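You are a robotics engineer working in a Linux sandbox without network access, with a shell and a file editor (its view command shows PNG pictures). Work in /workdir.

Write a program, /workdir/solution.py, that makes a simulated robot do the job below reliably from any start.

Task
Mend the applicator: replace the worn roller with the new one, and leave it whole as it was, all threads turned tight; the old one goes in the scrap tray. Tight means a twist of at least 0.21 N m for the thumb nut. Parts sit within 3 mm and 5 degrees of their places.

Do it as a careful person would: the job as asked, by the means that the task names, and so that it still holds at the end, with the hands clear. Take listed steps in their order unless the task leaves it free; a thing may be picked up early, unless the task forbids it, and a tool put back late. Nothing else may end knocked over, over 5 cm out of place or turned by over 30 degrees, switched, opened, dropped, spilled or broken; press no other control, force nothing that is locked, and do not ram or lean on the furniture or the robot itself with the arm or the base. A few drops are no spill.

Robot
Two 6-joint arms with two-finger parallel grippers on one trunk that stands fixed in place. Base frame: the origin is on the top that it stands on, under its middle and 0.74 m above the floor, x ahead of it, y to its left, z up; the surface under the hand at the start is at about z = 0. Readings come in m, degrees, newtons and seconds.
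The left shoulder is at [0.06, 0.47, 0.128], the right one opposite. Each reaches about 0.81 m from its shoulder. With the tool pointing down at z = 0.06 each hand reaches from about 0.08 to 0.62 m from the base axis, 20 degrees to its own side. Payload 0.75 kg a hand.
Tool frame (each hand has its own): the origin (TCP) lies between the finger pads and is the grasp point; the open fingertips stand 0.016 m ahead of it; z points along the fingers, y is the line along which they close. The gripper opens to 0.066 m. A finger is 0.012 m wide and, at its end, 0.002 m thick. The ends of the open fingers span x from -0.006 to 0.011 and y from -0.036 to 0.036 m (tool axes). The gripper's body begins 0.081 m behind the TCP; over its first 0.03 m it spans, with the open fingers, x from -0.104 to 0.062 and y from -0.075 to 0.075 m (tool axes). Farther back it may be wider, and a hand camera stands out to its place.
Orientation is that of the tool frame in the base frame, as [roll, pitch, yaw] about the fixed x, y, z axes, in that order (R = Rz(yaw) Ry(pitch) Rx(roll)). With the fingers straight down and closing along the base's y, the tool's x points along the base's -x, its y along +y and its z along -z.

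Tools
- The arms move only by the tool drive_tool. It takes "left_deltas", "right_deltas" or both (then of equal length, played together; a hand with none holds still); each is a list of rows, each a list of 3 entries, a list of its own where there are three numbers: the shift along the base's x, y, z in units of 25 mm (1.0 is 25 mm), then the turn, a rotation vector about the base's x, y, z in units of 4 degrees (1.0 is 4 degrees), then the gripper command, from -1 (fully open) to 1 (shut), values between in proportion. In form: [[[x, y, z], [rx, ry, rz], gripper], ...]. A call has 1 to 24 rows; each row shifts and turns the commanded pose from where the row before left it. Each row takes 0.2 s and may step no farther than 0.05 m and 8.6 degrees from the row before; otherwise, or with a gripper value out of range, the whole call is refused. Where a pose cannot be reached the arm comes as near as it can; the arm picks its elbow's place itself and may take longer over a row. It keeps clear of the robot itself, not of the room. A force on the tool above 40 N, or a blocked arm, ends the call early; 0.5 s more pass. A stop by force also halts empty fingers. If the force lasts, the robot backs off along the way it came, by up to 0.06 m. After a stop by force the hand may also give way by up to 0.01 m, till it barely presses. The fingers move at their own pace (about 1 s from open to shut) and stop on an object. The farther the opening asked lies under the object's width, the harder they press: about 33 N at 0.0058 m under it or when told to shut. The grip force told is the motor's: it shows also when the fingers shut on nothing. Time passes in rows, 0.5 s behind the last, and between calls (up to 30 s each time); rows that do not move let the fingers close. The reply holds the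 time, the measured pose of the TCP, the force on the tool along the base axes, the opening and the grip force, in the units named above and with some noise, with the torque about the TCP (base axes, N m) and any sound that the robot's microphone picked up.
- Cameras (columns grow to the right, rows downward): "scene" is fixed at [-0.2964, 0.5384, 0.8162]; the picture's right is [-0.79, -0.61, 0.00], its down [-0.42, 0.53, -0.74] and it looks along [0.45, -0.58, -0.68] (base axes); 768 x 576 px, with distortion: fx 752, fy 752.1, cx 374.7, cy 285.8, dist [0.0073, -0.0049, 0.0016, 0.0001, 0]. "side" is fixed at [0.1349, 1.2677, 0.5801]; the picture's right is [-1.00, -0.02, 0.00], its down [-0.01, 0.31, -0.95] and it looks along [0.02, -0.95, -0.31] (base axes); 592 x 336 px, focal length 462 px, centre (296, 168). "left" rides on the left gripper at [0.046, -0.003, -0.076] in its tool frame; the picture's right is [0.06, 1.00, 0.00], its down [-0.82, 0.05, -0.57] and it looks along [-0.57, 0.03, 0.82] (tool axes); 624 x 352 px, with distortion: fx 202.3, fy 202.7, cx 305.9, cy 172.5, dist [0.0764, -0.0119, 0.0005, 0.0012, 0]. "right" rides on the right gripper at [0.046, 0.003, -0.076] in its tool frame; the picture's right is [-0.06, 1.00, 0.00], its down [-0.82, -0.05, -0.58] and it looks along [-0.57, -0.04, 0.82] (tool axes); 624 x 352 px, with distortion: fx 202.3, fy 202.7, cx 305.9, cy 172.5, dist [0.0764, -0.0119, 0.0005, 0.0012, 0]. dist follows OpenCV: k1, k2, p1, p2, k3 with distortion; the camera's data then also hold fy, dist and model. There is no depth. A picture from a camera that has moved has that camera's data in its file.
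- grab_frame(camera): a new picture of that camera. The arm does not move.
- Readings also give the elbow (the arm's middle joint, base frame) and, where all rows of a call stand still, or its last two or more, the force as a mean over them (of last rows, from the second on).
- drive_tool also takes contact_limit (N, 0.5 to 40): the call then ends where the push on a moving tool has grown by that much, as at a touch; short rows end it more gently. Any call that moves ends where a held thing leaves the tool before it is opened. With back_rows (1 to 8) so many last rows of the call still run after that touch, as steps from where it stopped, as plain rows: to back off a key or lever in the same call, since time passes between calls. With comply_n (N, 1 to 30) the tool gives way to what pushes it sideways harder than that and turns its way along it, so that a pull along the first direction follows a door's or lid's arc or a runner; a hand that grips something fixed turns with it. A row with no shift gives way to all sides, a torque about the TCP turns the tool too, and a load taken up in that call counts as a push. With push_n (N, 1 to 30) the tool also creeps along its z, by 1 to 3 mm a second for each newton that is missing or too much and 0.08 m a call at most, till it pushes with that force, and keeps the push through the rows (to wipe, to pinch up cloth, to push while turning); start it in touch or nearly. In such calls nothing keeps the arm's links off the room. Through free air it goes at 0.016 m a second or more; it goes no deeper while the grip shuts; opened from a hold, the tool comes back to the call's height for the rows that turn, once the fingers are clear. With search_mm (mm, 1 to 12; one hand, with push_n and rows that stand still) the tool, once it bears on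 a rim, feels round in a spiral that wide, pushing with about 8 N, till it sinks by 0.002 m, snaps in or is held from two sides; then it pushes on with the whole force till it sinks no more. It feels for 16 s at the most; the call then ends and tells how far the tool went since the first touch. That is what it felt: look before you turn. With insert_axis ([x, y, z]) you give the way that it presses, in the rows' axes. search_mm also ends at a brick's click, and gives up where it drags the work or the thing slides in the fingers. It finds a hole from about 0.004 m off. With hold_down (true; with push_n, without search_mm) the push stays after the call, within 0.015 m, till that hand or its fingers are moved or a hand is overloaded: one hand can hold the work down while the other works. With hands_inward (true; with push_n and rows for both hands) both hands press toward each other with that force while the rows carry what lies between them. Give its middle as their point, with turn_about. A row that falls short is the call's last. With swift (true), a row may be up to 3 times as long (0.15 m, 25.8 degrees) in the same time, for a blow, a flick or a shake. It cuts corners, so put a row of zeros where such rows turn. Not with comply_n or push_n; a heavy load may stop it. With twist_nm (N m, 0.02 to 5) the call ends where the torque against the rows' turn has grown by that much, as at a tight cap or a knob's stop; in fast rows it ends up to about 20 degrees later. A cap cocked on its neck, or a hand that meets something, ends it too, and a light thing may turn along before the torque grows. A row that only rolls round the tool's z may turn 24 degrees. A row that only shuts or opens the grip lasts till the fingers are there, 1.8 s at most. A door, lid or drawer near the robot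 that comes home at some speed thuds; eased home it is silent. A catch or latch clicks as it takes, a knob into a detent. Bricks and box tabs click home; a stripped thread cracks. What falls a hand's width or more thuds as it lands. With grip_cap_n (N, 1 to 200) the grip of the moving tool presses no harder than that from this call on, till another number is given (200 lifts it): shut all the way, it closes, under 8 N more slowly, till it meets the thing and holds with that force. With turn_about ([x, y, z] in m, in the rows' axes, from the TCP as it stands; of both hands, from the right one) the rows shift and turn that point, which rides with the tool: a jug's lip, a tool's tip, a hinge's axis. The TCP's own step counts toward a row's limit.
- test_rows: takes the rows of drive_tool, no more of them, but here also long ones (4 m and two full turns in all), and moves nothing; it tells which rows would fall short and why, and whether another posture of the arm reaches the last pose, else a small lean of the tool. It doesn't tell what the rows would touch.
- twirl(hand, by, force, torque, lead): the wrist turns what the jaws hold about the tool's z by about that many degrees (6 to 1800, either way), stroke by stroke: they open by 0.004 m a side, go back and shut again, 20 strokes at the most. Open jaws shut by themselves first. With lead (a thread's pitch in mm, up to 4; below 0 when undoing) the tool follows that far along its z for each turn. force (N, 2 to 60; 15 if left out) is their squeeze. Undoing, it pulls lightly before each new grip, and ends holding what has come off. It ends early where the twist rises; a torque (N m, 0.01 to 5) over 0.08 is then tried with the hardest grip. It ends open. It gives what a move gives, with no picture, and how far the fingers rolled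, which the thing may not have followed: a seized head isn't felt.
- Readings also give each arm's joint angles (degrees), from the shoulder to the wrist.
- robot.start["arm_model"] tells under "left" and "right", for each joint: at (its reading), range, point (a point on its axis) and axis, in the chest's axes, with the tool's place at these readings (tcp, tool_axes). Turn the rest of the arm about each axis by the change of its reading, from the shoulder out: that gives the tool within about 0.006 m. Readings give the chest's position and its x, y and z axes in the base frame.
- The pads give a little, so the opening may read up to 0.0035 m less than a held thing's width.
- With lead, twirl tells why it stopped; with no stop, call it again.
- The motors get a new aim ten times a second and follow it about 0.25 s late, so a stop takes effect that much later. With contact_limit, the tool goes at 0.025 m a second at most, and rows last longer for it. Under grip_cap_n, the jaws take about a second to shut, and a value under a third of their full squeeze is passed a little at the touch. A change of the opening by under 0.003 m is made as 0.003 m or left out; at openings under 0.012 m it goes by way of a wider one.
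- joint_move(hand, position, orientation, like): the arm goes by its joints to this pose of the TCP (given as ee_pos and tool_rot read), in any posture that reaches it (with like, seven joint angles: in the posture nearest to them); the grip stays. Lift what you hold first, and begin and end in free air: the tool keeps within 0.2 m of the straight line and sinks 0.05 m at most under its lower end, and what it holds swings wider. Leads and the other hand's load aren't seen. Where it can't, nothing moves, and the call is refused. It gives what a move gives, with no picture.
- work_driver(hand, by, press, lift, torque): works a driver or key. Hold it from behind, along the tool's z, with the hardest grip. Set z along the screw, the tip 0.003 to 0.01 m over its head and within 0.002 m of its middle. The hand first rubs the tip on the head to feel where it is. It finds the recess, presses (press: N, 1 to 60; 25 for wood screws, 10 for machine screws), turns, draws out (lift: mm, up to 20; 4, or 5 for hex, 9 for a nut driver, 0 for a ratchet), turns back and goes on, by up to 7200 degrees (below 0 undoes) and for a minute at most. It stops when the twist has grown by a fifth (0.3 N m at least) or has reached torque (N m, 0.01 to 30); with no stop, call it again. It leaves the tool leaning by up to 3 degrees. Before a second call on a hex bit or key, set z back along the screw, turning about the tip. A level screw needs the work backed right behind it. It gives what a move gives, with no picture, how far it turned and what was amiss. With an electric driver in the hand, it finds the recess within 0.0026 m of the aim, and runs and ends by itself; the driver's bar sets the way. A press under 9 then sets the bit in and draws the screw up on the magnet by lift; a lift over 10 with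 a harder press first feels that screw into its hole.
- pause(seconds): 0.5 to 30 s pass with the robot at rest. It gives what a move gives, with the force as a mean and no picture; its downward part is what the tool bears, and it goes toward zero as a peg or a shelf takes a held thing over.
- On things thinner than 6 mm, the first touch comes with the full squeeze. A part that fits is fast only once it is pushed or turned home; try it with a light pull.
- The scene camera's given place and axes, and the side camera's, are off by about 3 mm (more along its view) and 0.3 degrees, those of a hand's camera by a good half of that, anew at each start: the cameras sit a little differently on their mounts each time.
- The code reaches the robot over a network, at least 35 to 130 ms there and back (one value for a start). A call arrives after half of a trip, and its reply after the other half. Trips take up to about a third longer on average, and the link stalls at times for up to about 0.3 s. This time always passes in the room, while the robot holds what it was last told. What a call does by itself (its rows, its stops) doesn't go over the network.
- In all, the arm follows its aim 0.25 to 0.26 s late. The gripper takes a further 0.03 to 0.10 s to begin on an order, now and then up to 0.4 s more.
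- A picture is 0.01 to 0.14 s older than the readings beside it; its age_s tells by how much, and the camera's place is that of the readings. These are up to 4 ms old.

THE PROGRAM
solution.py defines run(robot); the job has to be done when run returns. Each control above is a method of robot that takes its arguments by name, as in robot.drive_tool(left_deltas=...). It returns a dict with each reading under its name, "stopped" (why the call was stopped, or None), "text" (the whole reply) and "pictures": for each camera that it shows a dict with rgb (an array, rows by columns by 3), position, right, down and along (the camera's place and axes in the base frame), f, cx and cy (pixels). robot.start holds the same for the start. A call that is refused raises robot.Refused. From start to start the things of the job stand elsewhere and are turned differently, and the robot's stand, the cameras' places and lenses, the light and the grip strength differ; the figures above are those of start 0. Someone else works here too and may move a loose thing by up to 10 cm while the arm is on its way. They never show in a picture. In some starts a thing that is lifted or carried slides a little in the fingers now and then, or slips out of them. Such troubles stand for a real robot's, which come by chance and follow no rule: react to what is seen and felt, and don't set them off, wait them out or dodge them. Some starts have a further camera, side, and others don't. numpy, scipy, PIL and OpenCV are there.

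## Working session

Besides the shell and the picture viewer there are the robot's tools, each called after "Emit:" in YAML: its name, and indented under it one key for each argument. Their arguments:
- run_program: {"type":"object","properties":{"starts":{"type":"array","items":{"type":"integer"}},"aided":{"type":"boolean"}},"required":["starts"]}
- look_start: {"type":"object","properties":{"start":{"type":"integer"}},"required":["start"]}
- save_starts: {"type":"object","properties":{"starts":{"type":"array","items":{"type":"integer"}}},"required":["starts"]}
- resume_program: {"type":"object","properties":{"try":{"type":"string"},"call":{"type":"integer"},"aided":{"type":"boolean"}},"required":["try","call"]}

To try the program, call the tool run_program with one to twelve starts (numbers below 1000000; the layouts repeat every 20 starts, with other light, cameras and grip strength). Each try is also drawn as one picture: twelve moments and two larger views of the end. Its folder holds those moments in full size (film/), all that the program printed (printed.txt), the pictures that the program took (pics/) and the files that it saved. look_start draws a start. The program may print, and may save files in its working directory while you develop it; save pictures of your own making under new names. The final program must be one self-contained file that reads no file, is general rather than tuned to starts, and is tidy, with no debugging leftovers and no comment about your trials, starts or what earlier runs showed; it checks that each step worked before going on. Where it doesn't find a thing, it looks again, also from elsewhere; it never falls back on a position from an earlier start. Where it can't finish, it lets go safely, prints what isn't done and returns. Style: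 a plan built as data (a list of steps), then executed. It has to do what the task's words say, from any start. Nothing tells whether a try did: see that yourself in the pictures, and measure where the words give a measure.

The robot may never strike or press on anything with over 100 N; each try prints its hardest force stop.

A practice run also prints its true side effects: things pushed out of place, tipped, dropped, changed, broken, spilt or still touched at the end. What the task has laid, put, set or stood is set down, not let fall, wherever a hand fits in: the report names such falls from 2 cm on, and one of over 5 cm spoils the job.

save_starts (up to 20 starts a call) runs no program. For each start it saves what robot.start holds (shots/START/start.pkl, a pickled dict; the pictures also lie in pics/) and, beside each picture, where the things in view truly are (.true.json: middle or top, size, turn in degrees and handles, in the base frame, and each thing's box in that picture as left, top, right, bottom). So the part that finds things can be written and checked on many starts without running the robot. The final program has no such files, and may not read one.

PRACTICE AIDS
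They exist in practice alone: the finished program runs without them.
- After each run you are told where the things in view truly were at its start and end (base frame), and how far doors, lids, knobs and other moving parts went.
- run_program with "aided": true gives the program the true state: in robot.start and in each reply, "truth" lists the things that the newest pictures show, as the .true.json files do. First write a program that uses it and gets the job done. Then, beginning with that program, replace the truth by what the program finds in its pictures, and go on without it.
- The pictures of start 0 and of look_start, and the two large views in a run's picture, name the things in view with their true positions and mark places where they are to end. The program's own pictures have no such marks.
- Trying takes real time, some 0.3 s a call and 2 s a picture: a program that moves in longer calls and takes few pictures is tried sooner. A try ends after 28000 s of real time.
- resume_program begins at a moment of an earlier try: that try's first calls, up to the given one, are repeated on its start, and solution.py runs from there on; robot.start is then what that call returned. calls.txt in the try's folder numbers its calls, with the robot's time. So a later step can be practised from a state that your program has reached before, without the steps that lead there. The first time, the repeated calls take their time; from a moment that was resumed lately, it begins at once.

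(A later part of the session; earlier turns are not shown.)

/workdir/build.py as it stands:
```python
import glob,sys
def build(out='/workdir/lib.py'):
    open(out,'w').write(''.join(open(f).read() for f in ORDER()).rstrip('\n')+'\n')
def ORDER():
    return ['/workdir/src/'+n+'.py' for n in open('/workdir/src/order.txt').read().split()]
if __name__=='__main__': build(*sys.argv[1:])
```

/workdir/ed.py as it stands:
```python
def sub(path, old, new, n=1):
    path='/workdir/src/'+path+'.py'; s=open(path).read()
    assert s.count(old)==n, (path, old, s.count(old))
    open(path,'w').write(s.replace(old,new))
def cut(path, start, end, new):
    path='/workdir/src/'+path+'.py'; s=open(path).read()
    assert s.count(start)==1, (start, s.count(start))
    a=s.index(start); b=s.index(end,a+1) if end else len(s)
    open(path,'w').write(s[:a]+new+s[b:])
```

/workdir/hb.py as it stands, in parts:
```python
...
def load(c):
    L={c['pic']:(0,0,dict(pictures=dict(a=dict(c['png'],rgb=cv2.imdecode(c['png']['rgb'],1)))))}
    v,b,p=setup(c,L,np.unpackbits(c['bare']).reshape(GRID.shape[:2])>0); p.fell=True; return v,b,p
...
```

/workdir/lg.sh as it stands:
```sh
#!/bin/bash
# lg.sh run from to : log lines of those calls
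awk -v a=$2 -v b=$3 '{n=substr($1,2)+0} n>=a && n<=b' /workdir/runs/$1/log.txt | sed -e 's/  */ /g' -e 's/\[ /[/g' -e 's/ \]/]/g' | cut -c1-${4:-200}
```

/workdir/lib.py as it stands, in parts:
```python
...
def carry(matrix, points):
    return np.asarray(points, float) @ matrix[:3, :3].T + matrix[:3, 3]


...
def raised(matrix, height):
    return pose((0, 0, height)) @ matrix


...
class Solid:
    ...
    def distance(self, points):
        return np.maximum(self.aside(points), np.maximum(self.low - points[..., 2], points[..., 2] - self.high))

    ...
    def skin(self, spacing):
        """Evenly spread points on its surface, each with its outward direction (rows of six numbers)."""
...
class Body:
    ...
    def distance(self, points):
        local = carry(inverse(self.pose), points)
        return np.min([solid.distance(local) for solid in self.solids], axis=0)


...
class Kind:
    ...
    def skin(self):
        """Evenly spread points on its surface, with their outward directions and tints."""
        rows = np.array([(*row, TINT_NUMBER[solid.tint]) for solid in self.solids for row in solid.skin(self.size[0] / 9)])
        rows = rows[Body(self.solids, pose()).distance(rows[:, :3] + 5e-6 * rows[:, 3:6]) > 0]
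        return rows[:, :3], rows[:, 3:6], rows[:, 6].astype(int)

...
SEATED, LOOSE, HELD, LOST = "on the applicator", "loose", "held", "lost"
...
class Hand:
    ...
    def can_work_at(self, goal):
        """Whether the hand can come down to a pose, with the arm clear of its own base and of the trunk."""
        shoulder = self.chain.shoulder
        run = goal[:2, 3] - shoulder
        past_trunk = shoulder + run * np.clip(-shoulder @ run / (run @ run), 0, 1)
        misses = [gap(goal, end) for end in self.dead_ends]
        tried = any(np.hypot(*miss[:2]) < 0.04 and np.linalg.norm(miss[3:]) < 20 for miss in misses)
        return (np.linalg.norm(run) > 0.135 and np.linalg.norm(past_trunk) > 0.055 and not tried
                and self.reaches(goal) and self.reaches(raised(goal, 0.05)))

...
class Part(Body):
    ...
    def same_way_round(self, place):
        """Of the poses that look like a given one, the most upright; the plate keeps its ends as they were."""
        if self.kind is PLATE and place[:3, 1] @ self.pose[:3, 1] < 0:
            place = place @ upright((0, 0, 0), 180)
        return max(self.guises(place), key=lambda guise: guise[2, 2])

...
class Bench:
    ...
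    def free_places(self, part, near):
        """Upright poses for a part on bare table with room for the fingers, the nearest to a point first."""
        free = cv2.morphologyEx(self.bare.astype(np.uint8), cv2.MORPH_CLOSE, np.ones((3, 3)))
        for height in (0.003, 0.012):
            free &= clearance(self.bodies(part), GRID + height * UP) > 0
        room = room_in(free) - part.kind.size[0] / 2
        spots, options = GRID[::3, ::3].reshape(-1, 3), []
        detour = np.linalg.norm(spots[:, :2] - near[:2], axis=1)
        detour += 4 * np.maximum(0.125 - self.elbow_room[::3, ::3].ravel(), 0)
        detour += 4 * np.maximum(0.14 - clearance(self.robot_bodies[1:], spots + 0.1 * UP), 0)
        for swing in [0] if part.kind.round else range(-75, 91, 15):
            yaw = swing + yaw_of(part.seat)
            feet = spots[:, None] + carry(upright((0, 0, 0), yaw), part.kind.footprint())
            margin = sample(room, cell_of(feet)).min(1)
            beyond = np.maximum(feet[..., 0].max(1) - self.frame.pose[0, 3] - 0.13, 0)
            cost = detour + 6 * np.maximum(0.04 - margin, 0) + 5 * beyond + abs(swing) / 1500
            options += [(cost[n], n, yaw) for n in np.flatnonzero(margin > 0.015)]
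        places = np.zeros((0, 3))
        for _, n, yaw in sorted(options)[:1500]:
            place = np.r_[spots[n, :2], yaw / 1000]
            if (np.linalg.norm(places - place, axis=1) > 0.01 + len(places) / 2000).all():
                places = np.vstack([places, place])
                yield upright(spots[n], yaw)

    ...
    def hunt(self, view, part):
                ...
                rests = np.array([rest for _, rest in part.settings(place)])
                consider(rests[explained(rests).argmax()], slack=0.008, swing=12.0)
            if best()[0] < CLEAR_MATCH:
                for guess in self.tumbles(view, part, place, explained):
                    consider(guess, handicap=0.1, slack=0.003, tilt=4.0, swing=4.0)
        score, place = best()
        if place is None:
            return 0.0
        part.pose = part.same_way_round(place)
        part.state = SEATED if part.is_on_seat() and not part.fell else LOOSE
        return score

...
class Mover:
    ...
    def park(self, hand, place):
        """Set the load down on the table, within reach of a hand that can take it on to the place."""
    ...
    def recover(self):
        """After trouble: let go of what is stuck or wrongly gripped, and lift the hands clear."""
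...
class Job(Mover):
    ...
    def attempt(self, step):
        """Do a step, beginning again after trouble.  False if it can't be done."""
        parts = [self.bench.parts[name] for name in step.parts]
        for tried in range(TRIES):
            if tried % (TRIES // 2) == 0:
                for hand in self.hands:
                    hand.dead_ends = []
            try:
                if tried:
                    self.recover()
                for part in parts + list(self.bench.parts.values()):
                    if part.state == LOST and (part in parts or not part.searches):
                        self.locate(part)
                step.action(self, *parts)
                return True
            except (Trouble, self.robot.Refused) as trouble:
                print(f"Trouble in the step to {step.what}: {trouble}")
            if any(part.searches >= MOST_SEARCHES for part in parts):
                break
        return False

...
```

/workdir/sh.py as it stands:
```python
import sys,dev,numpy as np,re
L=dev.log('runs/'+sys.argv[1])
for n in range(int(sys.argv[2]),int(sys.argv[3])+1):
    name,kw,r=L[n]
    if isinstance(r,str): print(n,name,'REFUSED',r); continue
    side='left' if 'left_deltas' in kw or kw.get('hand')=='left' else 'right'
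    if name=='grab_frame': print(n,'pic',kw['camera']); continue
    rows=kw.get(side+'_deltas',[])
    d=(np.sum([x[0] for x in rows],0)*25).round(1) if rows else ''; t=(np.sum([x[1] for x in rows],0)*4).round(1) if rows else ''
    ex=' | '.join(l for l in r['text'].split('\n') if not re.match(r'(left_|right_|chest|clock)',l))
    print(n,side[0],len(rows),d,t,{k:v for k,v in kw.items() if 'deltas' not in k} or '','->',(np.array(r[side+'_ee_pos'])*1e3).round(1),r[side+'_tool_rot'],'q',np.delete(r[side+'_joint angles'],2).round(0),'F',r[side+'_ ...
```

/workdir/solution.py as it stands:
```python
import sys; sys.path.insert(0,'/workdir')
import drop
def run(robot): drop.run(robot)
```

```bash
cd /workdir && cat > /tmp/e3.py <<'EOF'
from ed import *
sub('e_bench','''        for swing in [0] if part.kind.round else range(-75, 91, 15):
''','''        for other in self.parts.values():
            if other.fell and other.state == LOOSE:
                detour += 6 * np.maximum(0.1 - other.distance(spots), 0)
        for swing in [0] if part.kind.round else range(-75, 91, 15):
''')
sub('e_bench','''        part.pose = part.same_way_round(place)
''','''        part.pose = raised(part.same_way_round(place), max(0.0, -carry(place, kind.skin[0])[:, 2].min()))
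''')
sub('d_hand','np.linalg.norm(run) > 0.135','np.linalg.norm(run) > 0.11')
EOF
PYTHONPATH=. python3 /tmp/e3.py && python3 build.py && ls runs/017_start41 | head -20; ./lg.sh 017_start42 440 560 140 | grep -v "sight\|travel\|creep\|align\|recover\|bare\| load " | head -50
```

```text
calls.txt
cases.pkl
film
film.png
log.pkl
log.txt
pics
printed.txt
solution.py
[444 809] swing right
[445 812] reach_for first nut r use 2 cost 0.01 open 0.053 lean 41 askew 0 tilt 49
[446 816] T: x: the right hand can't reach its goal
[451 820] swing right
[452 822] make_room first nut
[452 822] reach_for side plate r use 0 cost 0.0 open 0.062 lean 0 askew 0 tilt 0
[454 827] confirm side plate True 286 1.00 ag 0.99 at [67.7 -191.8 0.5] d [-0.2 -0.5 0.5 -0. -0. 0.1] | true [76 -192 5] d [-0.9 -0. 0.5] ti
[459 831] confirm side plate True 370 1.00 ag 0.98 at [67.5 -191.8 0.4] d [-0.2 -0. -0.1 -0. 0. 0.] | true [76 -192 5] d [-1.1 -0.1 0.4] til
[460 833] take side plate foot [0.2 -0. 16.1] axis [0. 0.] r tool [68.7 -191.7 16.5] yaw 90 lean 0.2 q6 -6 lag [-1.4 0.9 0.8] w 0.0398 F [0.
[463 835] stopover ([80.0, -168.0, 0.0], 0, 0) cpu 0.3
[475 844] confirm side plate True 320 1.00 ag 0.98 at [79.6 -167.8 0.9] d [-0.1 0.1 0.9 -0.1 -0. -0.4] | true [88 -168 5] d [-1. -0. 0.9] ti
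[475 844] T: x: the first nut was hemmed in
[478 849] make_room first nut
[478 849] reach_for side plate r use 0 cost 0.0 open 0.062 lean 0 askew 0 tilt 0
[480 850] confirm side plate True 285 1.00 ag 0.98 at [80.3 -167.7 -0.1] d [0.7 0.1 -0.9 -0. -0. 0.] | true [88 -168 5] d [-0.3 0.1 -0.1] ti
[485 854] confirm side plate True 371 1.00 ag 0.98 at [79.7 -167.8 0.7] d [-0.7 -0.1 0.8 -0.1 0. -0.] | true [88 -168 5] d [-0.9 -0. 0.7] ti
[486 857] take side plate foot [0.5 0. 15.6] axis [-0.1 -0.] r tool [82.9 -167.3 16.4] yaw 89 lean 0.3 q6 -7 lag [-2.7 1.4 0.3] w 0.0398 F [
[489 859] stopover ([80.0, -168.0, 0.0], 0, 0) cpu 0.3
[501 866] confirm side plate True 319 1.00 ag 0.98 at [79.6 -167.7 0.6] d [0. 0.2 0.6 -0.1 -0. -0.2] | true [87 -168 5] d [-0. 0.1 0.6] tilt
[501 866] T: x: the first nut was hemmed in
[505 874] make_room first nut
[505 874] reach_for side plate r use 0 cost 0.0 open 0.062 lean 0 askew 0 tilt 0
[507 875] confirm side plate True 288 1.00 ag 0.98 at [79.8 -167.8 0.6] d [0.2 -0.1 -0. -0. -0. 0.1] | true [87 -168 5] d [0.2 -0. 0.6] tilt
[512 879] confirm side plate True 369 1.00 ag 0.97 at [79.4 -167.5 0.8] d [-0.5 0.3 0.2 -0.1 -0. -0.1] | true [87 -168 5] d [-0.2 0.2 0.8] t
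[513 882] take side plate foot [-0.6 0. 15.8] axis [-0. -0.] r tool [83. -168.1 16.6] yaw 90 lean 0.2 q6 -8 lag [-1.9 1.4 1.4] w 0.0398 F [2
[516 884] stopover ([80.0, -168.0, 0.0], 0, 0) cpu 0.3
[528 891] confirm side plate True 321 1.00 ag 0.96 at [79. -168.3 0.8] d [-0.4 -0. 0.8 -0.1 -0. 0.1] | true [87 -169 5] d [-0.6 0.5 0.8] til
[528 891] T: x: the first nut was hemmed in
[531 897] make_room first nut
[531 897] reach_for side plate r use 0 cost 0.0 open 0.062 lean 0 askew 0 tilt 0
[533 898] confirm side plate True 286 1.00 ag 0.98 at [79.6 -168.1 0.1] d [0.7 0.1 -0.8 -0. -0. 0.1] | true [87 -169 5] d [0. 0.6 0.1] tilt 
[537 902] confirm side plate True 368 1.00 ag 0.97 at [79.2 -168.4 0.6] d [-0.4 -0.2 0.6 -0. 0. -0.1] | true [87 -169 5] d [-0.4 0.4 0.6] ti
[538 904] take side plate foot [0.1 -0. 17.3] axis [0.2 0.] r tool [78.9 -168.2 17.9] yaw 90 lean 0.3 q6 -8 lag [1. 2. 1.2] w 0.0398 F [0.4 
[541 906] stopover ([80.0, -168.0, 0.0], 0, 0) cpu 0.4
[553 914] confirm side plate True 319 1.00 ag 0.98 at [79.9 -167.4 0.6] d [0.2 0.1 0.6 -0.1 -0. 0.1] | true [88 -168 5] d [-0.7 0.3 0.6] til
[553 914] T: x: the first nut was hemmed in
[557 921] make_room first nut
[557 921] reach_for side plate r use 0 cost 0.0 open 0.062 lean 0 askew 0 tilt 0
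[559 922] confirm side plate True 286 1.00 ag 0.98 at [80.2 -167.3 0.3] d [0.3 0.1 -0.3 -0. -0. 0.] | true [88 -168 5] d [-0.4 0.4 0.3] tilt
```

```bash
cd /workdir && grep -a -n "slipped" runs/017*/log.txt | grep -v XXXX | wc -l; grep -a -c "DROP" runs/017*/log.txt | tr '\n' ' '; echo; for r in 41 46 48 50 51; do grep -a -B1 "slipped" runs/017_start$r/log.txt | grep -v "DROP\|slipped\|^--" | cut -c1-170 | sed "s/^/$r /"; done
```

```text
72
runs/017_start40/log.txt:2 runs/017_start41/log.txt:5 runs/017_start42/log.txt:4 runs/017_start43/log.txt:7 runs/017_start44/log.txt:5 runs/017_start45/log.txt:4 runs/017_start46/log.txt:3 runs/017_start47/log.txt:8 runs/017_start48/log.txt:6 runs/017_start49/log.txt:4 runs/017_start50/log.txt:5 runs/017_start51/log.txt:8 
41 [234 333] !! stopped in row 6 (right hand): the held thing left the tool; the commanded pose is now the measured one []
41 [693 946] !! stopped in row 5 (right hand): the held thing left the tool; the commanded pose is now the measured one []
46 [267 392]  stopover ([-16.0, -228.0, 0.0], -15, 0) cpu 0.3
46 [462 713] !! None ['heard: thud']
46 [502 766] !! stopped in row 7 (right hand): the held thing left the tool; the commanded pose is now the measured one ['heard: thud']
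46 [594 854]  reach_for second nut r use 0 cost 0.0 open 0.053 lean 0 askew 0 tilt 0
50 [192 276] !! stopped in row 5 (right hand): the held thing left the tool; the commanded pose is now the measured one []
50 [349 524] !! stopped in row 5 (right hand): the held thing left the tool; the commanded pose is now the measured one []
50 [402 599] !! stopped in row 9 (right hand): the held thing left the tool; the commanded pose is now the measured one []
50 [519 734] !! None ['heard: thud']
```

```bash
cd /workdir && ./lg.sh 017_start46 262 272 190; echo; ./lg.sh 017_start46 455 463 190; echo; ./lg.sh 017_start46 588 597 190; python3 sh.py 017_start46 268 268;python3 sh.py 017_start46 595 595;  python3 sh.py 017_start46 462 462
```

```text
[265 389] creep True 4 miss [-0.2 -1.5 0.1 0.7 -0.2 -0.4] r tool [41.5 -298.7 68.9] yaw 121 lean 17.4 q6 -41 lag [0.2 6.3 9.2] w 0.0396 F [-0.2 0.5 -5.7] T -0.06
[266 390] swing right
[267 390] !! stopped (right hand): the held thing left the tool; the commanded pose is now the measured one []
[267 392] stopover ([-16.0, -228.0, 0.0], -15, 0) cpu 0.3
[268 396] T: x: the side plate slipped out of the fingers
[268 396] recover

[459 712] recover
[460 713] swing right
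[461 713] === drop side plate
[461 713] reach_for side plate r use 0 cost 0.0 open 0.062 lean 0 askew 0 tilt 0
[462 713] !! None ['heard: thud']
[462 714] T: x: the first nut slipped out of the fingers
[462 714] recover
[463 715] swing right

[593 854] recover
[594 854] === drop second nut
[594 854] reach_for second nut r use 0 cost 0.0 open 0.053 lean 0 askew 0 tilt 0
[595 856] T: x: the worn roller slipped out of the fingers
[595 856] recover
[597 858] T: x: the right hand can't reach its goal
[597 858] recover
268 r 15 [-294.4   32.4 -157.8] [ 14.6 -12.8  75.7]  -> [ -91.5 -295.6   83.4] [-172.2, 20.0, -76.8] q [148. -23. 145. -25.  52.  60.] F [-0.6, 0.4, 3.3] w 0.0 right joints allow a turn about the tool's z of: [110.0, -230.0]
595 r 24 [ 158.1 -192.1   31.2] [  18.6  -42.5 -155.8]  -> [  62.3 -164.9  142.5] [139.4, 19.8, 133.7] q [117.  -7. 127. -47.  72. 175.] F [-2.3, 3.9, -1.1] w 0.0528 right hand out of reach, approached as far as the arm can: row 1 (row 1: joint 6 at its end (1 is at the shoulder); short by 0.011 m and 7.0 degrees) 
462 r 24 [-305.3  261.8 -157.9] [-115.3   25.8   73.5]  -> [ 256.4 -456.   268.3] [71.6, 79.0, 73.8] q [-68. -90. 167.  89.  70. -67.] F [0.8, -1.7, 3.0] w 0.0624 right hand out of reach, approached as far as the arm can: row 2 (row 2: the arm can't take that pose from this posture; short by 0.017 m and 6.0 degr
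```

```bash
cd /workdir && cat > /tmp/e4.py <<'EOF'
from ed import *
sub('g_job','''                    self.recover()
                for part in parts +''','''                    self.recover()
                for hand in self.hands:
                    if hand.load and hand.load not in parts:
                        self.park(hand, hand.load.seat)
                for part in parts +''')
EOF
PYTHONPATH=. python3 /tmp/e4.py && python3 build.py && export OMP_NUM_THREADS=1 OPENBLAS_NUM_THREADS=1 && (python3 fake.py 3 > /tmp/o1 2>&1 & python3 fake.py 10 > /tmp/o2 2>&1; wait; tail -5 /tmp/o1 /tmp/o2; grep -c shut /tmp/f3/log.txt /tmp/f10/log.txt) ; cat fdrop.py
```

```text
/tmp/f3/log.txt:0
/tmp/f10/log.txt:0
"""dev only: recovery logic on the fake robot"""
import sys, os, time, builtins, traceback, numpy as np, dev, fake, lib, drop
from lib import *
n=int(sys.argv[1]); d=f'/tmp/f{n}'; os.system(f'rm -rf {d}; mkdir {d}'); os.chdir(d)
F=fake.Fake(n); dev.run(F,last=4,save=False); job=dev.JOB; P=job.bench.parts; dev.LOUD[0]=False
idx={'side plate':0,'first nut':1,'second nut':2,'worn roller':3,'new roller':5}
job.attempt(Step('pre',Job.lay_aside,('worn roller',)))
W=F.frame.pose
def lie(k,x,y,yaw,z=0): return upright((x,y,z),yaw)@pose((-k.size[2]/2,0,k.size[0]/2),turn([0,90,0]))
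cases={'a':('new roller',lie(ROLLER,.05,-.15,40)),'b':('new roller',W@lie(ROLLER,-.07,0,90)),'c':('side plate',W@upright((-.066,0,0),0)),
 'd':('side plate',upright((.06,-.2,0),10)@pose((0,0,.02),turn([0,90,0]))),'e':('first nut',lie(NUT,.24,-.4,70)),'f':('first nut',pose((.24,-.4,.018),turn([180,0,0]))),
 'g':('new roller',W@lie(ROLLER,.06,.07,20,.0167)),'h':('first nut',W@upright((.04,-.1,.0167))),'i':('new roller',lie(ROLLER,.3,.33,0))}
for c in sys.argv[2]:
    name,T=cases[c]; F.parts[idx[name]].pose=T; F.parts[idx[name]].turns=None
    P[name].state=LOST; P[name].fell=True; P[name].pose=upright(T[:3,3]*(1,1,0)+(.02,.02,.1),yaw_of(P[name].pose)); n0=dev.R.n; t0=F.t; c0=time.process_time(); dev.TROUBLES.clear()
    dev.say('=== drop',c,name)
    try: ok=job.attempt(Step('x',drop.errand,(name,)))
    except Exception: traceback.print_exc(); break
    builtins.print(c,name,ok,n0,dev.R.n,f't {F.t-t0:.0f} cpu {time.process_time()-c0:.0f}',[t.split(': ')[-1] for t in dev.TROUBLES],flush=True)tail: option used in invalid context -- 5
```

```bash
cd /workdir && cat /tmp/o1 /tmp/o2; export OMP_NUM_THREADS=1 OPENBLAS_NUM_THREADS=1; (python3 fdrop.py 3 abcdi > /tmp/o1 2>&1 & python3 fdrop.py 10 efgh > /tmp/o2 2>&1; wait; cat /tmp/o1 /tmp/o2 | cut -c1-330)
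```

```text
[373 523] DONE cpu 99
!! FAKE touch fixed right [130. -35. 110.] -15
!! FAKE touch fixed right [130. -35. 110.] -14
!! FAKE touch fixed right [130. -35. 111.] -14
!! FAKE touch fixed right [130. -35. 111.] -15
!! FAKE touch fixed right [130. -35. 111.] -15
!! FAKE touch fixed right [130. -35. 112.] -14
!! FAKE touch fixed right [130. -35. 112.] -14
!! FAKE touch fixed right [130. -35. 112.] -15
!! FAKE touch fixed right [130. -35. 113.] -15
!! FAKE touch fixed right [130. -35. 113.] -14
!! FAKE touch fixed right [130. -35. 113.] -14
!! FAKE touch fixed right [130. -35. 113.] -15
!! FAKE touch fixed right [130. -35. 114.] -15
!! FAKE touch fixed right [130. -35. 114.] -14
!! FAKE touch fixed right [130. -35. 114.] -14
!! FAKE touch fixed right [130. -35. 114.] -15
!! FAKE touch fixed right [130. -35. 115.] -15
!! FAKE touch fixed right [130. -35. 115.] -14
!! FAKE touch fixed right [130. -35. 115.] -14
!! FAKE touch fixed right [130. -35. 115.] -15
!! FAKE touch fixed right [130. -35. 116.] -15
!! FAKE touch fixed right [130. -35. 116.] -14
!! FAKE touch fixed right [130. -35. 116.] -14
!! FAKE touch fixed right [130. -35. 116.] -15
!! FAKE touch fixed right [130. -35. 117.] -15
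!! FAKE touch fixed right [130. -35. 117.] -14
!! FAKE touch fixed right [130. -35. 118.] -13
!! FAKE touch fixed right [130. -35. 118.] -15
!! FAKE touch fixed right [130. -35. 117.] -15
!! FAKE touch fixed right [130. -35. 117.] -13
!! FAKE touch fixed right [130. -35. 116.] -13
!! FAKE touch fixed right [130. -35. 116.] -15
!! FAKE touch fixed right [130. -35. 115.] -15
!! FAKE touch fixed right [130. -35. 115.] -13
!! FAKE touch fixed right [130. -35. 115.] -13
!! FAKE touch fixed right [130. -35. 115.] -15
!! FAKE touch fixed right [130. -35. 114.] -15
!! FAKE touch fixed right [130. -35. 114.] -13
!! FAKE touch fixed right [130. -35. 114.] -13
!! FAKE touch fixed right [130. -35. 114.] -15
!! FAKE touch fixed right [130. -35. 113.] -15
!! FAKE touch fixed right [130. -35. 113.] -13
!! FAKE touch fixed right [130. -35. 113.] -13
!! FAKE touch fixed right [130. -35. 113.] -15
!! FAKE touch fixed right [130. -35. 112.] -15
!! FAKE touch fixed right [130. -35. 112.] -13
!! FAKE touch fixed right [130. -35. 112.] -16
!! FAKE touch fixed right [130. -35. 111.] -11
!! FAKE touch fixed right [130. -35. 111.] -15
!! FAKE touch fixed right [130. -35. 111.] -13
!! FAKE touch fixed right [130. -35. 111.] -16
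!! FAKE touch fixed right [130. -35. 110.] -11
[371 522] DONE cpu 94
[146 222] DONE cpu 43
a new roller True 176 275 t 115 cpu 37 []
b new roller True 275 371 t 118 cpu 38 []
c side plate True 371 479 t 105 cpu 43 ['the side plate was hemmed in', 'the side plate was hemmed in', 'the side plate was hemmed in']
!! FAKE joint trouble [ 84. -13. 116.   1.  79. 168.] [ 84. -13. 116.   1.  79. 176.]
!! FAKE joint trouble [ 84. -13. 116.   1.  79. 176.] [  89.  -13.  116.   -6.   78. -178.]
!! FAKE joint trouble [  92.  -12.  119.   -6.   75. -174.] [ 87. -12. 119.   1.  74. 179.]
d side plate True 479 537 t 71 cpu 30 []
!! FAKE touch fixed left [316. 331.  75.] -11
!! FAKE touch fixed left [317. 331.  63.] -14
!! FAKE touch fixed left [317. 330.  51.] -14
!! FAKE touch fixed left [317. 330.  39.] -15
!! FAKE touch fixed left [317. 330.  27.] -15
!! FAKE touch fixed left [317. 330.  23.] -15
!! FAKE touch fixed left [317. 330.  23.] -15
!! FAKE touch fixed left [317. 330.  29.] -15
!! FAKE touch fixed left [317. 330.  31.] -15
!! FAKE touch fixed left [317. 330.  55.] -14
!! FAKE touch fixed left [317. 330.  80.] -6
!! FAKE touch fixed left [299.  80. 100.] -10
!! FAKE touch fixed left [299.  80.  89.] -10
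!! FAKE touch fixed left [299.  81.  78.] -9
!! FAKE touch fixed left [299.  81.  63.] -19
!! FAKE touch fixed left [299.  81.  48.] -19
!! FAKE touch fixed left [299.  80.  38.] -19
!! FAKE touch fixed left [299.  80.  30.] -19
!! FAKE touch fixed left [299.  80.  28.] -19
!! FAKE touch fixed left [299.  80.  25.] -19
!! FAKE touch fixed left [299.  80.  23.] -19
!! FAKE touch fixed left [299.  80.  23.] -19
!! FAKE touch fixed left [299.  80.  23.] -19
!! FAKE touch fixed left [299.  80.  21.] -19
!! FAKE touch fixed left [299.  80.  38.] -19
!! FAKE touch fixed left [299.  81.  54.] -19
!! FAKE touch fixed left [299.  81.  71.] -14
!! FAKE touch fixed left [299.  81.  87.] -9
!! FAKE touch fixed left [299.  81. 108.] -9
i new roller True 537 633 t 111 cpu 52 []
!! FAKE touch fixed right [130. -35. 110.] -15
!! FAKE touch fixed right [130. -35. 110.] -14
!! FAKE touch fixed right [130. -35. 111.] -14
!! FAKE touch fixed right [130. -35. 111.] -15
!! FAKE touch fixed right [130. -35. 111.] -15
!! FAKE touch fixed right [130. -35. 112.] -14
!! FAKE touch fixed right [130. -35. 112.] -14
!! FAKE touch fixed right [130. -35. 112.] -15
!! FAKE touch fixed right [130. -35. 113.] -15
!! FAKE touch fixed right [130. -35. 113.] -14
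!! FAKE touch fixed right [130. -35. 113.] -14
!! FAKE touch fixed right [130. -35. 113.] -15
!! FAKE touch fixed right [130. -35. 114.] -15
!! FAKE touch fixed right [130. -35. 114.] -14
!! FAKE touch fixed right [130. -35. 114.] -14
!! FAKE touch fixed right [130. -35. 114.] -15
!! FAKE touch fixed right [130. -35. 115.] -15
!! FAKE touch fixed right [130. -35. 115.] -14
!! FAKE touch fixed right [130. -35. 115.] -14
!! FAKE touch fixed right [130. -35. 115.] -15
!! FAKE touch fixed right [130. -35. 116.] -15
!! FAKE touch fixed right [130. -35. 116.] -14
!! FAKE touch fixed right [130. -35. 116.] -14
!! FAKE touch fixed right [130. -35. 116.] -15
!! FAKE touch fixed right [130. -35. 117.] -15
!! FAKE touch fixed right [130. -35. 117.] -14
[147 222] DONE cpu 40
e first nut True 177 241 t 69 cpu 24 []
f first nut True 241 331 t 87 cpu 31 []
g new roller True 331 397 t 77 cpu 25 []
h first nut True 397 492 t 106 cpu 33 []
```

```bash
cd /workdir && cp -r src src_v5 && python3 build.py solution.py && python3 -c "import solution; print(len(open('solution.py').read().split('\n')))"
```

```text
2025
```

Emit:
run_program:
  starts: [100,101,102,103,104,105,106,107,108,109,110,111]

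```text
start 100: the program ran to its end; ended at 850 s after 591 calls; force stops 0; side effects: none; picture: runs/018_start100/film.png
truly, at the start (base frame, m): side plate middle [0.18, -0.15, 0.083], turned -90.0 degrees; roller middle [0.18, -0.09, 0.047], turned -90.0 degrees; brass guide middle [0.18, -0.15, 0.047], turned -90.0 degrees; roller middle [0.332, 0.112, 0.028], turned 179.0 degrees; thumb nut middle [0.18, -0.035, 0.097], turned -90.0 degrees; thumb nut middle [0.18, -0.265, 0.097], turned -90.0 degrees; worn roller middle [0.18, -0.21, 0.047], turned -90.0 degrees; scrap tray top [0.2, 0.215, 0.004], turned -90.0 degrees; leaflet middle [0.507, -0.101, 0.133], turned -82.0 degrees; scrap tray middle [0.2, 0.215, 0.018], turned -90.0 degrees
truly, at the end (base frame, m): side plate middle [0.18, -0.15, 0.083], turned -90.0 degrees; roller middle [0.18, -0.09, 0.047], turned -91.0 degrees; brass guide middle [0.18, -0.15, 0.047], turned -90.0 degrees; roller middle [0.18, -0.21, 0.047], turned -89.0 degrees; thumb nut middle [0.18, -0.035, 0.097], turned 44.0 degrees; thumb nut middle [0.18, -0.265, 0.097], turned 45.0 degrees; worn roller middle [0.201, 0.22, 0.032], turned -36.0 degrees; scrap tray top [0.202, 0.22, 0.004], turned -93.0 degrees; scrap tray middle [0.202, 0.22, 0.018], turned -93.0 degrees; taped stock carton middle [0.53, 0.36, 0.05], turned -92.0 degrees; leaflet middle [0.507, -0.101, 0.133], turned -82.0 degrees
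Trouble in the step to slide the new roller onto the free pin: the new roller slipped out of the fingers
The applicator is mended, and the worn roller is in the scrap tray.

start 101: the program ran to its end; ended at 632 s after 422 calls; force stops 0; side effects: none; picture: runs/018_start101/film.png
truly, at the start (base frame, m): side plate middle [0.18, -0.15, 0.083], turned -90.0 degrees; roller middle [0.18, -0.09, 0.047], turned -90.0 degrees; brass guide middle [0.18, -0.15, 0.047], turned -90.0 degrees; roller middle [0.069, -0.233, 0.028], turned 70.0 degrees; thumb nut middle [0.18, -0.035, 0.097], turned -90.0 degrees; thumb nut middle [0.18, -0.265, 0.097], turned -90.0 degrees; worn roller middle [0.18, -0.21, 0.047], turned -90.0 degrees; scrap tray top [0.24, 0.128, 0.004], turned 109.0 degrees; taped stock carton middle [0.53, 0.36, 0.05], turned -92.0 degrees; leaflet middle [0.482, -0.044, 0.133], turned -96.0 degrees
truly, at the end (base frame, m): side plate middle [0.18, -0.15, 0.083], turned -90.0 degrees; roller middle [0.18, -0.09, 0.047], turned -90.0 degrees; brass guide middle [0.18, -0.15, 0.047], turned -90.0 degrees; roller middle [0.18, -0.211, 0.047], turned 41.0 degrees; thumb nut middle [0.18, -0.035, 0.097], turned 60.0 degrees; thumb nut middle [0.18, -0.265, 0.097], turned -7.0 degrees; worn roller middle [0.241, 0.127, 0.032], turned -156.0 degrees; scrap tray top [0.24, 0.128, 0.004], turned 109.0 degrees; scrap tray middle [0.24, 0.128, 0.018], turned 109.0 degrees; taped stock carton middle [0.53, 0.36, 0.05], turned -92.0 degrees; leaflet middle [0.482, -0.044, 0.133], turned -96.0 degrees
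The applicator is mended, and the worn roller is in the scrap tray.

start 102: the program ran to its end; ended at 678 s after 476 calls; force stops 0; side effects: none; picture: runs/018_start102/film.png
truly, at the start (base frame, m): side plate middle [0.18, -0.15, 0.083], turned -90.0 degrees; roller middle [0.18, -0.09, 0.047], turned -90.0 degrees; brass guide middle [0.18, -0.15, 0.047], turned -90.0 degrees; roller middle [0.247, 0.054, 0.028], turned 32.0 degrees; thumb nut middle [0.18, -0.035, 0.097], turned -90.0 degrees; thumb nut middle [0.18, -0.265, 0.097], turned -90.0 degrees; worn roller middle [0.18, -0.21, 0.047], turned -90.0 degrees; scrap tray top [0.2, 0.215, 0.004], turned -90.0 degrees; taped stock carton middle [0.53, 0.36, 0.05], turned -92.0 degrees; leaflet middle [0.496, -0.083, 0.133], turned -95.0 degrees; scrap tray middle [0.2, 0.215, 0.018], turned -90.0 degrees
truly, at the end (base frame, m): side plate middle [0.18, -0.15, 0.083], turned -90.0 degrees; roller middle [0.18, -0.09, 0.047], turned -90.0 degrees; brass guide middle [0.18, -0.15, 0.047], turned -90.0 degrees; roller middle [0.18, -0.211, 0.047], turned 20.0 degrees; thumb nut middle [0.18, -0.035, 0.097], turned 27.0 degrees; thumb nut middle [0.18, -0.265, 0.097], turned 68.0 degrees; worn roller middle [0.2, 0.215, 0.032], turned -45.0 degrees; scrap tray top [0.2, 0.215, 0.004], turned -90.0 degrees; scrap tray middle [0.2, 0.215, 0.018], turned -90.0 degrees; taped stock carton middle [0.53, 0.36, 0.05], turned -92.0 degrees; leaflet middle [0.496, -0.083, 0.133], turned -95.0 degrees
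The applicator is mended, and the worn roller is in the scrap tray.

start 103: the program ran to its end; ended at 790 s after 595 calls; force stops 0; side effects: none; picture: runs/018_start103/film.png
truly, at the start (base frame, m): side plate middle [0.18, -0.15, 0.083], turned -90.0 degrees; roller middle [0.18, -0.09, 0.047], turned -90.0 degrees; brass guide middle [0.18, -0.15, 0.047], turned -90.0 degrees; roller middle [0.072, -0.067, 0.028], turned -106.0 degrees; thumb nut middle [0.18, -0.035, 0.097], turned -90.0 degrees; thumb nut middle [0.18, -0.265, 0.097], turned -90.0 degrees; worn roller middle [0.18, -0.21, 0.047], turned -90.0 degrees; scrap tray top [0.193, 0.175, 0.004], turned 100.0 degrees; taped stock carton middle [0.53, 0.36, 0.05], turned -92.0 degrees; leaflet middle [0.542, -0.207, 0.133], turned -86.0 degrees; taped stock carton middle [0.53, -0.66, 0.065], turned -88.0 degrees; scrap tray middle [0.193, 0.175, 0.018], turned 100.0 degrees
truly, at the end (base frame, m): side plate middle [0.18, -0.15, 0.083], turned -90.0 degrees; roller middle [0.18, -0.09, 0.047], turned -90.0 degrees; brass guide middle [0.18, -0.15, 0.047], turned -90.0 degrees; roller middle [0.179, -0.21, 0.047], turned 5.0 degrees; thumb nut middle [0.18, -0.035, 0.097], turned -103.0 degrees; thumb nut middle [0.18, -0.265, 0.097], turned 60.0 degrees; worn roller middle [0.191, 0.176, 0.032], turned 169.0 degrees; scrap tray top [0.193, 0.175, 0.004], turned 100.0 degrees; scrap tray middle [0.193, 0.175, 0.018], turned 100.0 degrees; taped stock carton middle [0.53, 0.36, 0.05], turned -92.0 degrees; leaflet middle [0.542, -0.207, 0.133], turned -86.0 degrees; taped stock carton middle [0.53, -0.66, 0.065], turned -88.0 degrees
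Trouble in the step to slide the new roller onto the free pin: the new roller is not where it was
Trouble in the step to screw the second thumb nut on tight: the second nut has shifted in the fingers
Trouble in the step to screw the second thumb nut on tight: the second nut has shifted in the fingers
The applicator is mended, and the worn roller is in the scrap tray.

start 104: the program ran to its end; ended at 1067 s after 759 calls; force stops 1, the hardest at 40 N; side effects: none; picture: runs/018_start104/film.png
truly, at the start (base frame, m): side plate middle [0.18, -0.15, 0.083], turned -90.0 degrees; roller middle [0.18, -0.09, 0.047], turned -90.0 degrees; brass guide middle [0.18, -0.15, 0.047], turned -90.0 degrees; roller middle [0.086, 0.009, 0.028], turned -77.0 degrees; thumb nut middle [0.18, -0.035, 0.097], turned -90.0 degrees; thumb nut middle [0.18, -0.265, 0.097], turned -90.0 degrees; worn roller middle [0.18, -0.21, 0.047], turned -90.0 degrees; scrap tray top [0.187, 0.175, 0.004], turned -80.0 degrees; leaflet middle [0.531, -0.267, 0.133], turned -85.0 degrees; taped stock carton middle [0.53, 0.36, 0.05], turned -92.0 degrees; taped stock carton middle [0.53, -0.66, 0.065], turned -88.0 degrees
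truly, at the end (base frame, m): 
Trouble in the step to put the worn roller in the scrap tray: the worn roller slipped out of the fingers
Trouble in the step to slide the new roller onto the free pin: the new roller slipped out of the fingers
Trouble in the step to slide the new roller onto the free pin: the new roller slipped out of the fingers
Trouble in the step to slide the new roller onto the free pin: the new roller is not where it was
Trouble in the step to slide the new roller onto the free pin: the new roller slipped out of the fingers
Trouble in the step to put the side plate back: the side plate slipped out of the fingers
The applicator is mended, and the worn roller is in the scrap tray.

start 105: the program ran to its end; ended at 634 s after 444 calls; force stops 0; side effects: none; picture: runs/018_start105/film.png
truly, at the start (base frame, m): side plate middle [0.18, -0.15, 0.083], turned -90.0 degrees; roller middle [0.18, -0.09, 0.047], turned -90.0 degrees; brass guide middle [0.18, -0.15, 0.047], turned -90.0 degrees; roller middle [0.078, -0.25, 0.028], turned -67.0 degrees; thumb nut middle [0.18, -0.035, 0.097], turned -90.0 degrees; thumb nut middle [0.18, -0.265, 0.097], turned -90.0 degrees; worn roller middle [0.18, -0.21, 0.047], turned -90.0 degrees; scrap tray top [0.2, 0.215, 0.004], turned -90.0 degrees; taped stock carton middle [0.53, 0.36, 0.05], turned -92.0 degrees; leaflet middle [0.477, -0.075, 0.133], turned -83.0 degrees; scrap tray middle [0.2, 0.215, 0.018], turned -90.0 degrees; taped stock carton middle [0.53, -0.66, 0.065], turned -88.0 degrees
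truly, at the end (base frame, m): side plate middle [0.18, -0.151, 0.083], turned -90.0 degrees; roller middle [0.18, -0.09, 0.047], turned -90.0 degrees; brass guide middle [0.18, -0.15, 0.047], turned -90.0 degrees; roller middle [0.18, -0.21, 0.047], turned -72.0 degrees; thumb nut middle [0.18, -0.035, 0.097], turned 67.0 degrees; thumb nut middle [0.18, -0.265, 0.097], turned 58.0 degrees; worn roller middle [0.199, 0.214, 0.032], turned -6.0 degrees; scrap tray top [0.2, 0.215, 0.004], turned -90.0 degrees; scrap tray middle [0.2, 0.215, 0.018], turned -90.0 degrees; taped stock carton middle [0.53, 0.36, 0.05], turned -92.0 degrees; leaflet middle [0.477, -0.075, 0.133], turned -83.0 degrees
The applicator is mended, and the worn roller is in the scrap tray.

start 106: the program ran to its end; ended at 669 s after 502 calls; force stops 1, the hardest at 40 N; side effects: none; picture: runs/018_start106/film.png
truly, at the start (base frame, m): side plate middle [0.18, -0.15, 0.083], turned -90.0 degrees; roller middle [0.18, -0.09, 0.047], turned -90.0 degrees; brass guide middle [0.18, -0.15, 0.047], turned -90.0 degrees; roller middle [0.083, -0.213, 0.028], turned 70.0 degrees; thumb nut middle [0.18, -0.035, 0.097], turned -90.0 degrees; thumb nut middle [0.18, -0.265, 0.097], turned -90.0 degrees; worn roller middle [0.18, -0.21, 0.047], turned -90.0 degrees; scrap tray top [0.2, 0.215, 0.004], turned -90.0 degrees; taped stock carton middle [0.53, 0.36, 0.05], turned -92.0 degrees; leaflet middle [0.53, -0.178, 0.133], turned -77.0 degrees; scrap tray middle [0.2, 0.215, 0.018], turned -90.0 degrees
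truly, at the end (base frame, m): side plate middle [0.179, -0.15, 0.083], turned -90.0 degrees; roller middle [0.18, -0.09, 0.047], turned -90.0 degrees; brass guide middle [0.18, -0.15, 0.047], turned -90.0 degrees; roller middle [0.18, -0.21, 0.047], turned 39.0 degrees; thumb nut middle [0.18, -0.035, 0.097], turned -158.0 degrees; thumb nut middle [0.18, -0.265, 0.097], turned 21.0 degrees; worn roller middle [0.198, 0.215, 0.032], turned -37.0 degrees; scrap tray top [0.2, 0.215, 0.004], turned -90.0 degrees; scrap tray middle [0.2, 0.215, 0.018], turned -90.0 degrees; taped stock carton middle [0.53, 0.36, 0.05], turned -92.0 degrees; leaflet middle [0.53, -0.178, 0.133], turned -77.0 degrees
Trouble in the step to screw the first thumb nut on tight: the right hand was stopped in row 1 (right hand): the force on the tool passed its limit at 40 N (the readings are from after the stop); the commanded pose is now the measured one
The applicator is mended, and the worn roller is in the scrap tray.

start 107: the program ran to its end; ended at 744 s after 519 calls; force stops 0; side effects: none; picture: runs/018_start107/film.png
truly, at the start (base frame, m): side plate middle [0.18, -0.15, 0.083], turned -90.0 degrees; roller middle [0.18, -0.09, 0.047], turned -90.0 degrees; brass guide middle [0.18, -0.15, 0.047], turned -90.0 degrees; roller middle [0.16, 0.072, 0.028], turned -175.0 degrees; thumb nut middle [0.18, -0.035, 0.097], turned -90.0 degrees; thumb nut middle [0.18, -0.265, 0.097], turned -90.0 degrees; worn roller middle [0.18, -0.21, 0.047], turned -90.0 degrees; scrap tray top [0.2, 0.215, 0.004], turned -90.0 degrees; leaflet middle [0.448, -0.041, 0.133], turned -89.0 degrees; scrap tray middle [0.2, 0.215, 0.018], turned -90.0 degrees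; taped stock carton middle [0.53, 0.36, 0.05], turned -92.0 degrees; taped stock carton middle [0.53, -0.66, 0.065], turned -88.0 degrees
truly, at the end (base frame, m): side plate middle [0.179, -0.151, 0.083], turned -90.0 degrees; roller middle [0.18, -0.09, 0.047], turned -90.0 degrees; brass guide middle [0.18, -0.15, 0.047], turned -90.0 degrees; roller middle [0.18, -0.21, 0.047], turned 163.0 degrees; thumb nut middle [0.18, -0.035, 0.097], turned -69.0 degrees; thumb nut middle [0.18, -0.265, 0.097], turned 58.0 degrees; worn roller middle [0.199, 0.216, 0.032], turned -53.0 degrees; scrap tray top [0.2, 0.215, 0.004], turned -90.0 degrees; scrap tray middle [0.2, 0.215, 0.018], turned -90.0 degrees; taped stock carton middle [0.53, 0.36, 0.05], turned -92.0 degrees; leaflet middle [0.448, -0.041, 0.133], turned -89.0 degrees
Trouble in the step to put the worn roller in the scrap tray: the worn roller is stuck
Trouble in the step to screw the second thumb nut on tight: the second nut is not where it was
Trouble in the step to screw the second thumb nut on tight: the second nut is not where it was
The applicator is mended, and the worn roller is in the scrap tray.

start 108: the program ran to its end; ended at 640 s after 406 calls; force stops 0; side effects: none; picture: runs/018_start108/film.png
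truly, at the start (base frame, m): side plate middle [0.18, -0.15, 0.083], turned -90.0 degrees; roller middle [0.18, -0.09, 0.047], turned -90.0 degrees; brass guide middle [0.18, -0.15, 0.047], turned -90.0 degrees; roller middle [0.096, 0.014, 0.028], turned 87.0 degrees; thumb nut middle [0.18, -0.035, 0.097], turned -90.0 degrees; thumb nut middle [0.18, -0.265, 0.097], turned -90.0 degrees; worn roller middle [0.18, -0.21, 0.047], turned -90.0 degrees; scrap tray top [0.2, 0.215, 0.004], turned -90.0 degrees; leaflet middle [0.49, -0.171, 0.133], turned -84.0 degrees; scrap tray middle [0.2, 0.215, 0.018], turned -90.0 degrees; taped stock carton middle [0.53, 0.36, 0.05], turned -92.0 degrees
truly, at the end (base frame, m): side plate middle [0.18, -0.15, 0.083], turned -90.0 degrees; roller middle [0.18, -0.09, 0.047], turned -90.0 degrees; brass guide middle [0.18, -0.15, 0.047], turned -90.0 degrees; roller middle [0.18, -0.21, 0.047], turned 133.0 degrees; thumb nut middle [0.18, -0.035, 0.097], turned -159.0 degrees; thumb nut middle [0.18, -0.265, 0.097], turned 56.0 degrees; worn roller middle [0.2, 0.212, 0.032], turned -1.0 degrees; scrap tray top [0.2, 0.215, 0.004], turned -90.0 degrees; scrap tray middle [0.2, 0.215, 0.018], turned -90.0 degrees; taped stock carton middle [0.53, 0.36, 0.05], turned -92.0 degrees; leaflet middle [0.49, -0.171, 0.133], turned -84.0 degrees
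The applicator is mended, and the worn roller is in the scrap tray.

start 109: the program ran to its end; ended at 810 s after 569 calls; force stops 1, the hardest at 40 N; side effects: none; picture: runs/018_start109/film.png
truly, at the start (base frame, m): side plate middle [0.18, -0.15, 0.083], turned -90.0 degrees; roller middle [0.18, -0.09, 0.047], turned -90.0 degrees; brass guide middle [0.18, -0.15, 0.047], turned -90.0 degrees; roller middle [0.265, 0.058, 0.028], turned 141.0 degrees; thumb nut middle [0.18, -0.035, 0.097], turned -90.0 degrees; thumb nut middle [0.18, -0.265, 0.097], turned -90.0 degrees; worn roller middle [0.18, -0.21, 0.047], turned -90.0 degrees; scrap tray top [0.182, 0.184, 0.004], turned 12.0 degrees; taped stock carton middle [0.53, 0.36, 0.05], turned -92.0 degrees; leaflet middle [0.485, -0.157, 0.133], turned -74.0 degrees; scrap tray middle [0.182, 0.184, 0.018], turned 12.0 degrees; taped stock carton middle [0.53, -0.66, 0.065], turned -88.0 degrees
truly, at the end (base frame, m): side plate middle [0.18, -0.15, 0.083], turned -90.0 degrees; roller middle [0.18, -0.09, 0.047], turned -90.0 degrees; brass guide middle [0.18, -0.15, 0.047], turned -90.0 degrees; roller middle [0.179, -0.21, 0.047], turned 132.0 degrees; thumb nut middle [0.18, -0.035, 0.097], turned 14.0 degrees; thumb nut middle [0.18, -0.265, 0.097], turned -124.0 degrees; worn roller middle [0.183, 0.184, 0.032], turned -58.0 degrees; scrap tray top [0.182, 0.184, 0.004], turned 12.0 degrees; scrap tray middle [0.182, 0.184, 0.018], turned 12.0 degrees; taped stock carton middle [0.53, 0.36, 0.05], turned -92.0 degrees; leaflet middle [0.485, -0.157, 0.133], turned -74.0 degrees
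Trouble in the step to screw the first thumb nut on tight: the first nut has shifted in the fingers
Trouble in the step to screw the second thumb nut on tight: the second nut has shifted in the fingers
Trouble in the step to screw the second thumb nut on tight: the second nut has shifted in the fingers
The applicator is mended, and the worn roller is in the scrap tray.

start 110: the program ran to its end; ended at 709 s after 502 calls; force stops 0; side effects: none; picture: runs/018_start110/film.png
truly, at the start (base frame, m): side plate middle [0.13, -0.15, 0.083], turned -90.0 degrees; roller middle [0.13, -0.09, 0.047], turned -90.0 degrees; brass guide middle [0.13, -0.15, 0.047], turned -90.0 degrees; roller middle [0.138, 0.098, 0.028], turned -102.0 degrees; thumb nut middle [0.13, -0.035, 0.097], turned -90.0 degrees; thumb nut middle [0.13, -0.265, 0.097], turned -90.0 degrees; worn roller middle [0.13, -0.21, 0.047], turned -90.0 degrees; scrap tray top [0.15, 0.215, 0.004], turned -90.0 degrees; taped stock carton middle [0.48, 0.36, 0.05], turned -92.0 degrees; taped stock carton middle [0.48, -0.66, 0.065], turned -88.0 degrees; leaflet middle [0.477, -0.107, 0.133], turned -81.0 degrees
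truly, at the end (base frame, m): side plate middle [0.13, -0.15, 0.083], turned -90.0 degrees; roller middle [0.13, -0.09, 0.047], turned -90.0 degrees; brass guide middle [0.13, -0.15, 0.047], turned -90.0 degrees; roller middle [0.13, -0.21, 0.047], turned -101.0 degrees; thumb nut middle [0.13, -0.035, 0.097], turned 72.0 degrees; thumb nut middle [0.13, -0.265, 0.097], turned 48.0 degrees; worn roller middle [0.148, 0.216, 0.032], turned -16.0 degrees; scrap tray top [0.15, 0.215, 0.004], turned -90.0 degrees; scrap tray middle [0.15, 0.215, 0.018], turned -90.0 degrees; taped stock carton middle [0.48, 0.36, 0.05], turned -92.0 degrees; leaflet middle [0.477, -0.107, 0.133], turned -81.0 degrees; taped stock carton middle [0.48, -0.66, 0.065], turned -88.0 degrees
Trouble in the step to put the worn roller in the scrap tray: the right hand can't reach its goal
Trouble in the step to screw the second thumb nut on tight: the second nut has shifted in the fingers
The applicator is mended, and the worn roller is in the scrap tray.

start 111: the program ran to its end; ended at 818 s after 596 calls; force stops 0; side effects: none; picture: runs/018_start111/film.png
truly, at the start (base frame, m): side plate middle [0.18, -0.15, 0.083], turned -90.0 degrees; roller middle [0.18, -0.09, 0.047], turned -90.0 degrees; brass guide middle [0.18, -0.15, 0.047], turned -90.0 degrees; roller middle [0.105, 0.049, 0.028], turned -158.0 degrees; thumb nut middle [0.18, -0.035, 0.097], turned -90.0 degrees; thumb nut middle [0.18, -0.265, 0.097], turned -90.0 degrees; worn roller middle [0.18, -0.21, 0.047], turned -90.0 degrees; scrap tray top [0.2, 0.215, 0.004], turned -90.0 degrees; leaflet middle [0.477, -0.137, 0.133], turned -82.0 degrees; taped stock carton middle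 [0.53, 0.36, 0.05], turned -92.0 degrees; scrap tray middle [0.2, 0.215, 0.018], turned -90.0 degrees; taped stock carton middle [0.53, -0.66, 0.065], turned -88.0 degrees
truly, at the end (base frame, m): side plate middle [0.18, -0.151, 0.083], turned -90.0 degrees; roller middle [0.18, -0.09, 0.047], turned -90.0 degrees; brass guide middle [0.18, -0.15, 0.047], turned -90.0 degrees; roller middle [0.18, -0.211, 0.047], turned -172.0 degrees; thumb nut middle [0.18, -0.035, 0.097], turned 35.0 degrees; thumb nut middle [0.18, -0.265, 0.097], turned -88.0 degrees; worn roller middle [0.2, 0.215, 0.032], turned 31.0 degrees; scrap tray top [0.2, 0.214, 0.004], turned -90.0 degrees; scrap tray middle [0.2, 0.214, 0.018], turned -90.0 degrees; taped stock carton middle [0.53, 0.36, 0.05], turned -92.0 degrees; leaflet middle [0.477, -0.137, 0.133], turned -82.0 degrees
Trouble in the step to lift the side plate off and lay it aside: the side plate slipped out of the fingers
Trouble in the step to slide the new roller onto the free pin: the new roller slipped out of the fingers
The applicator is mended, and the worn roller is in the scrap tray.
```

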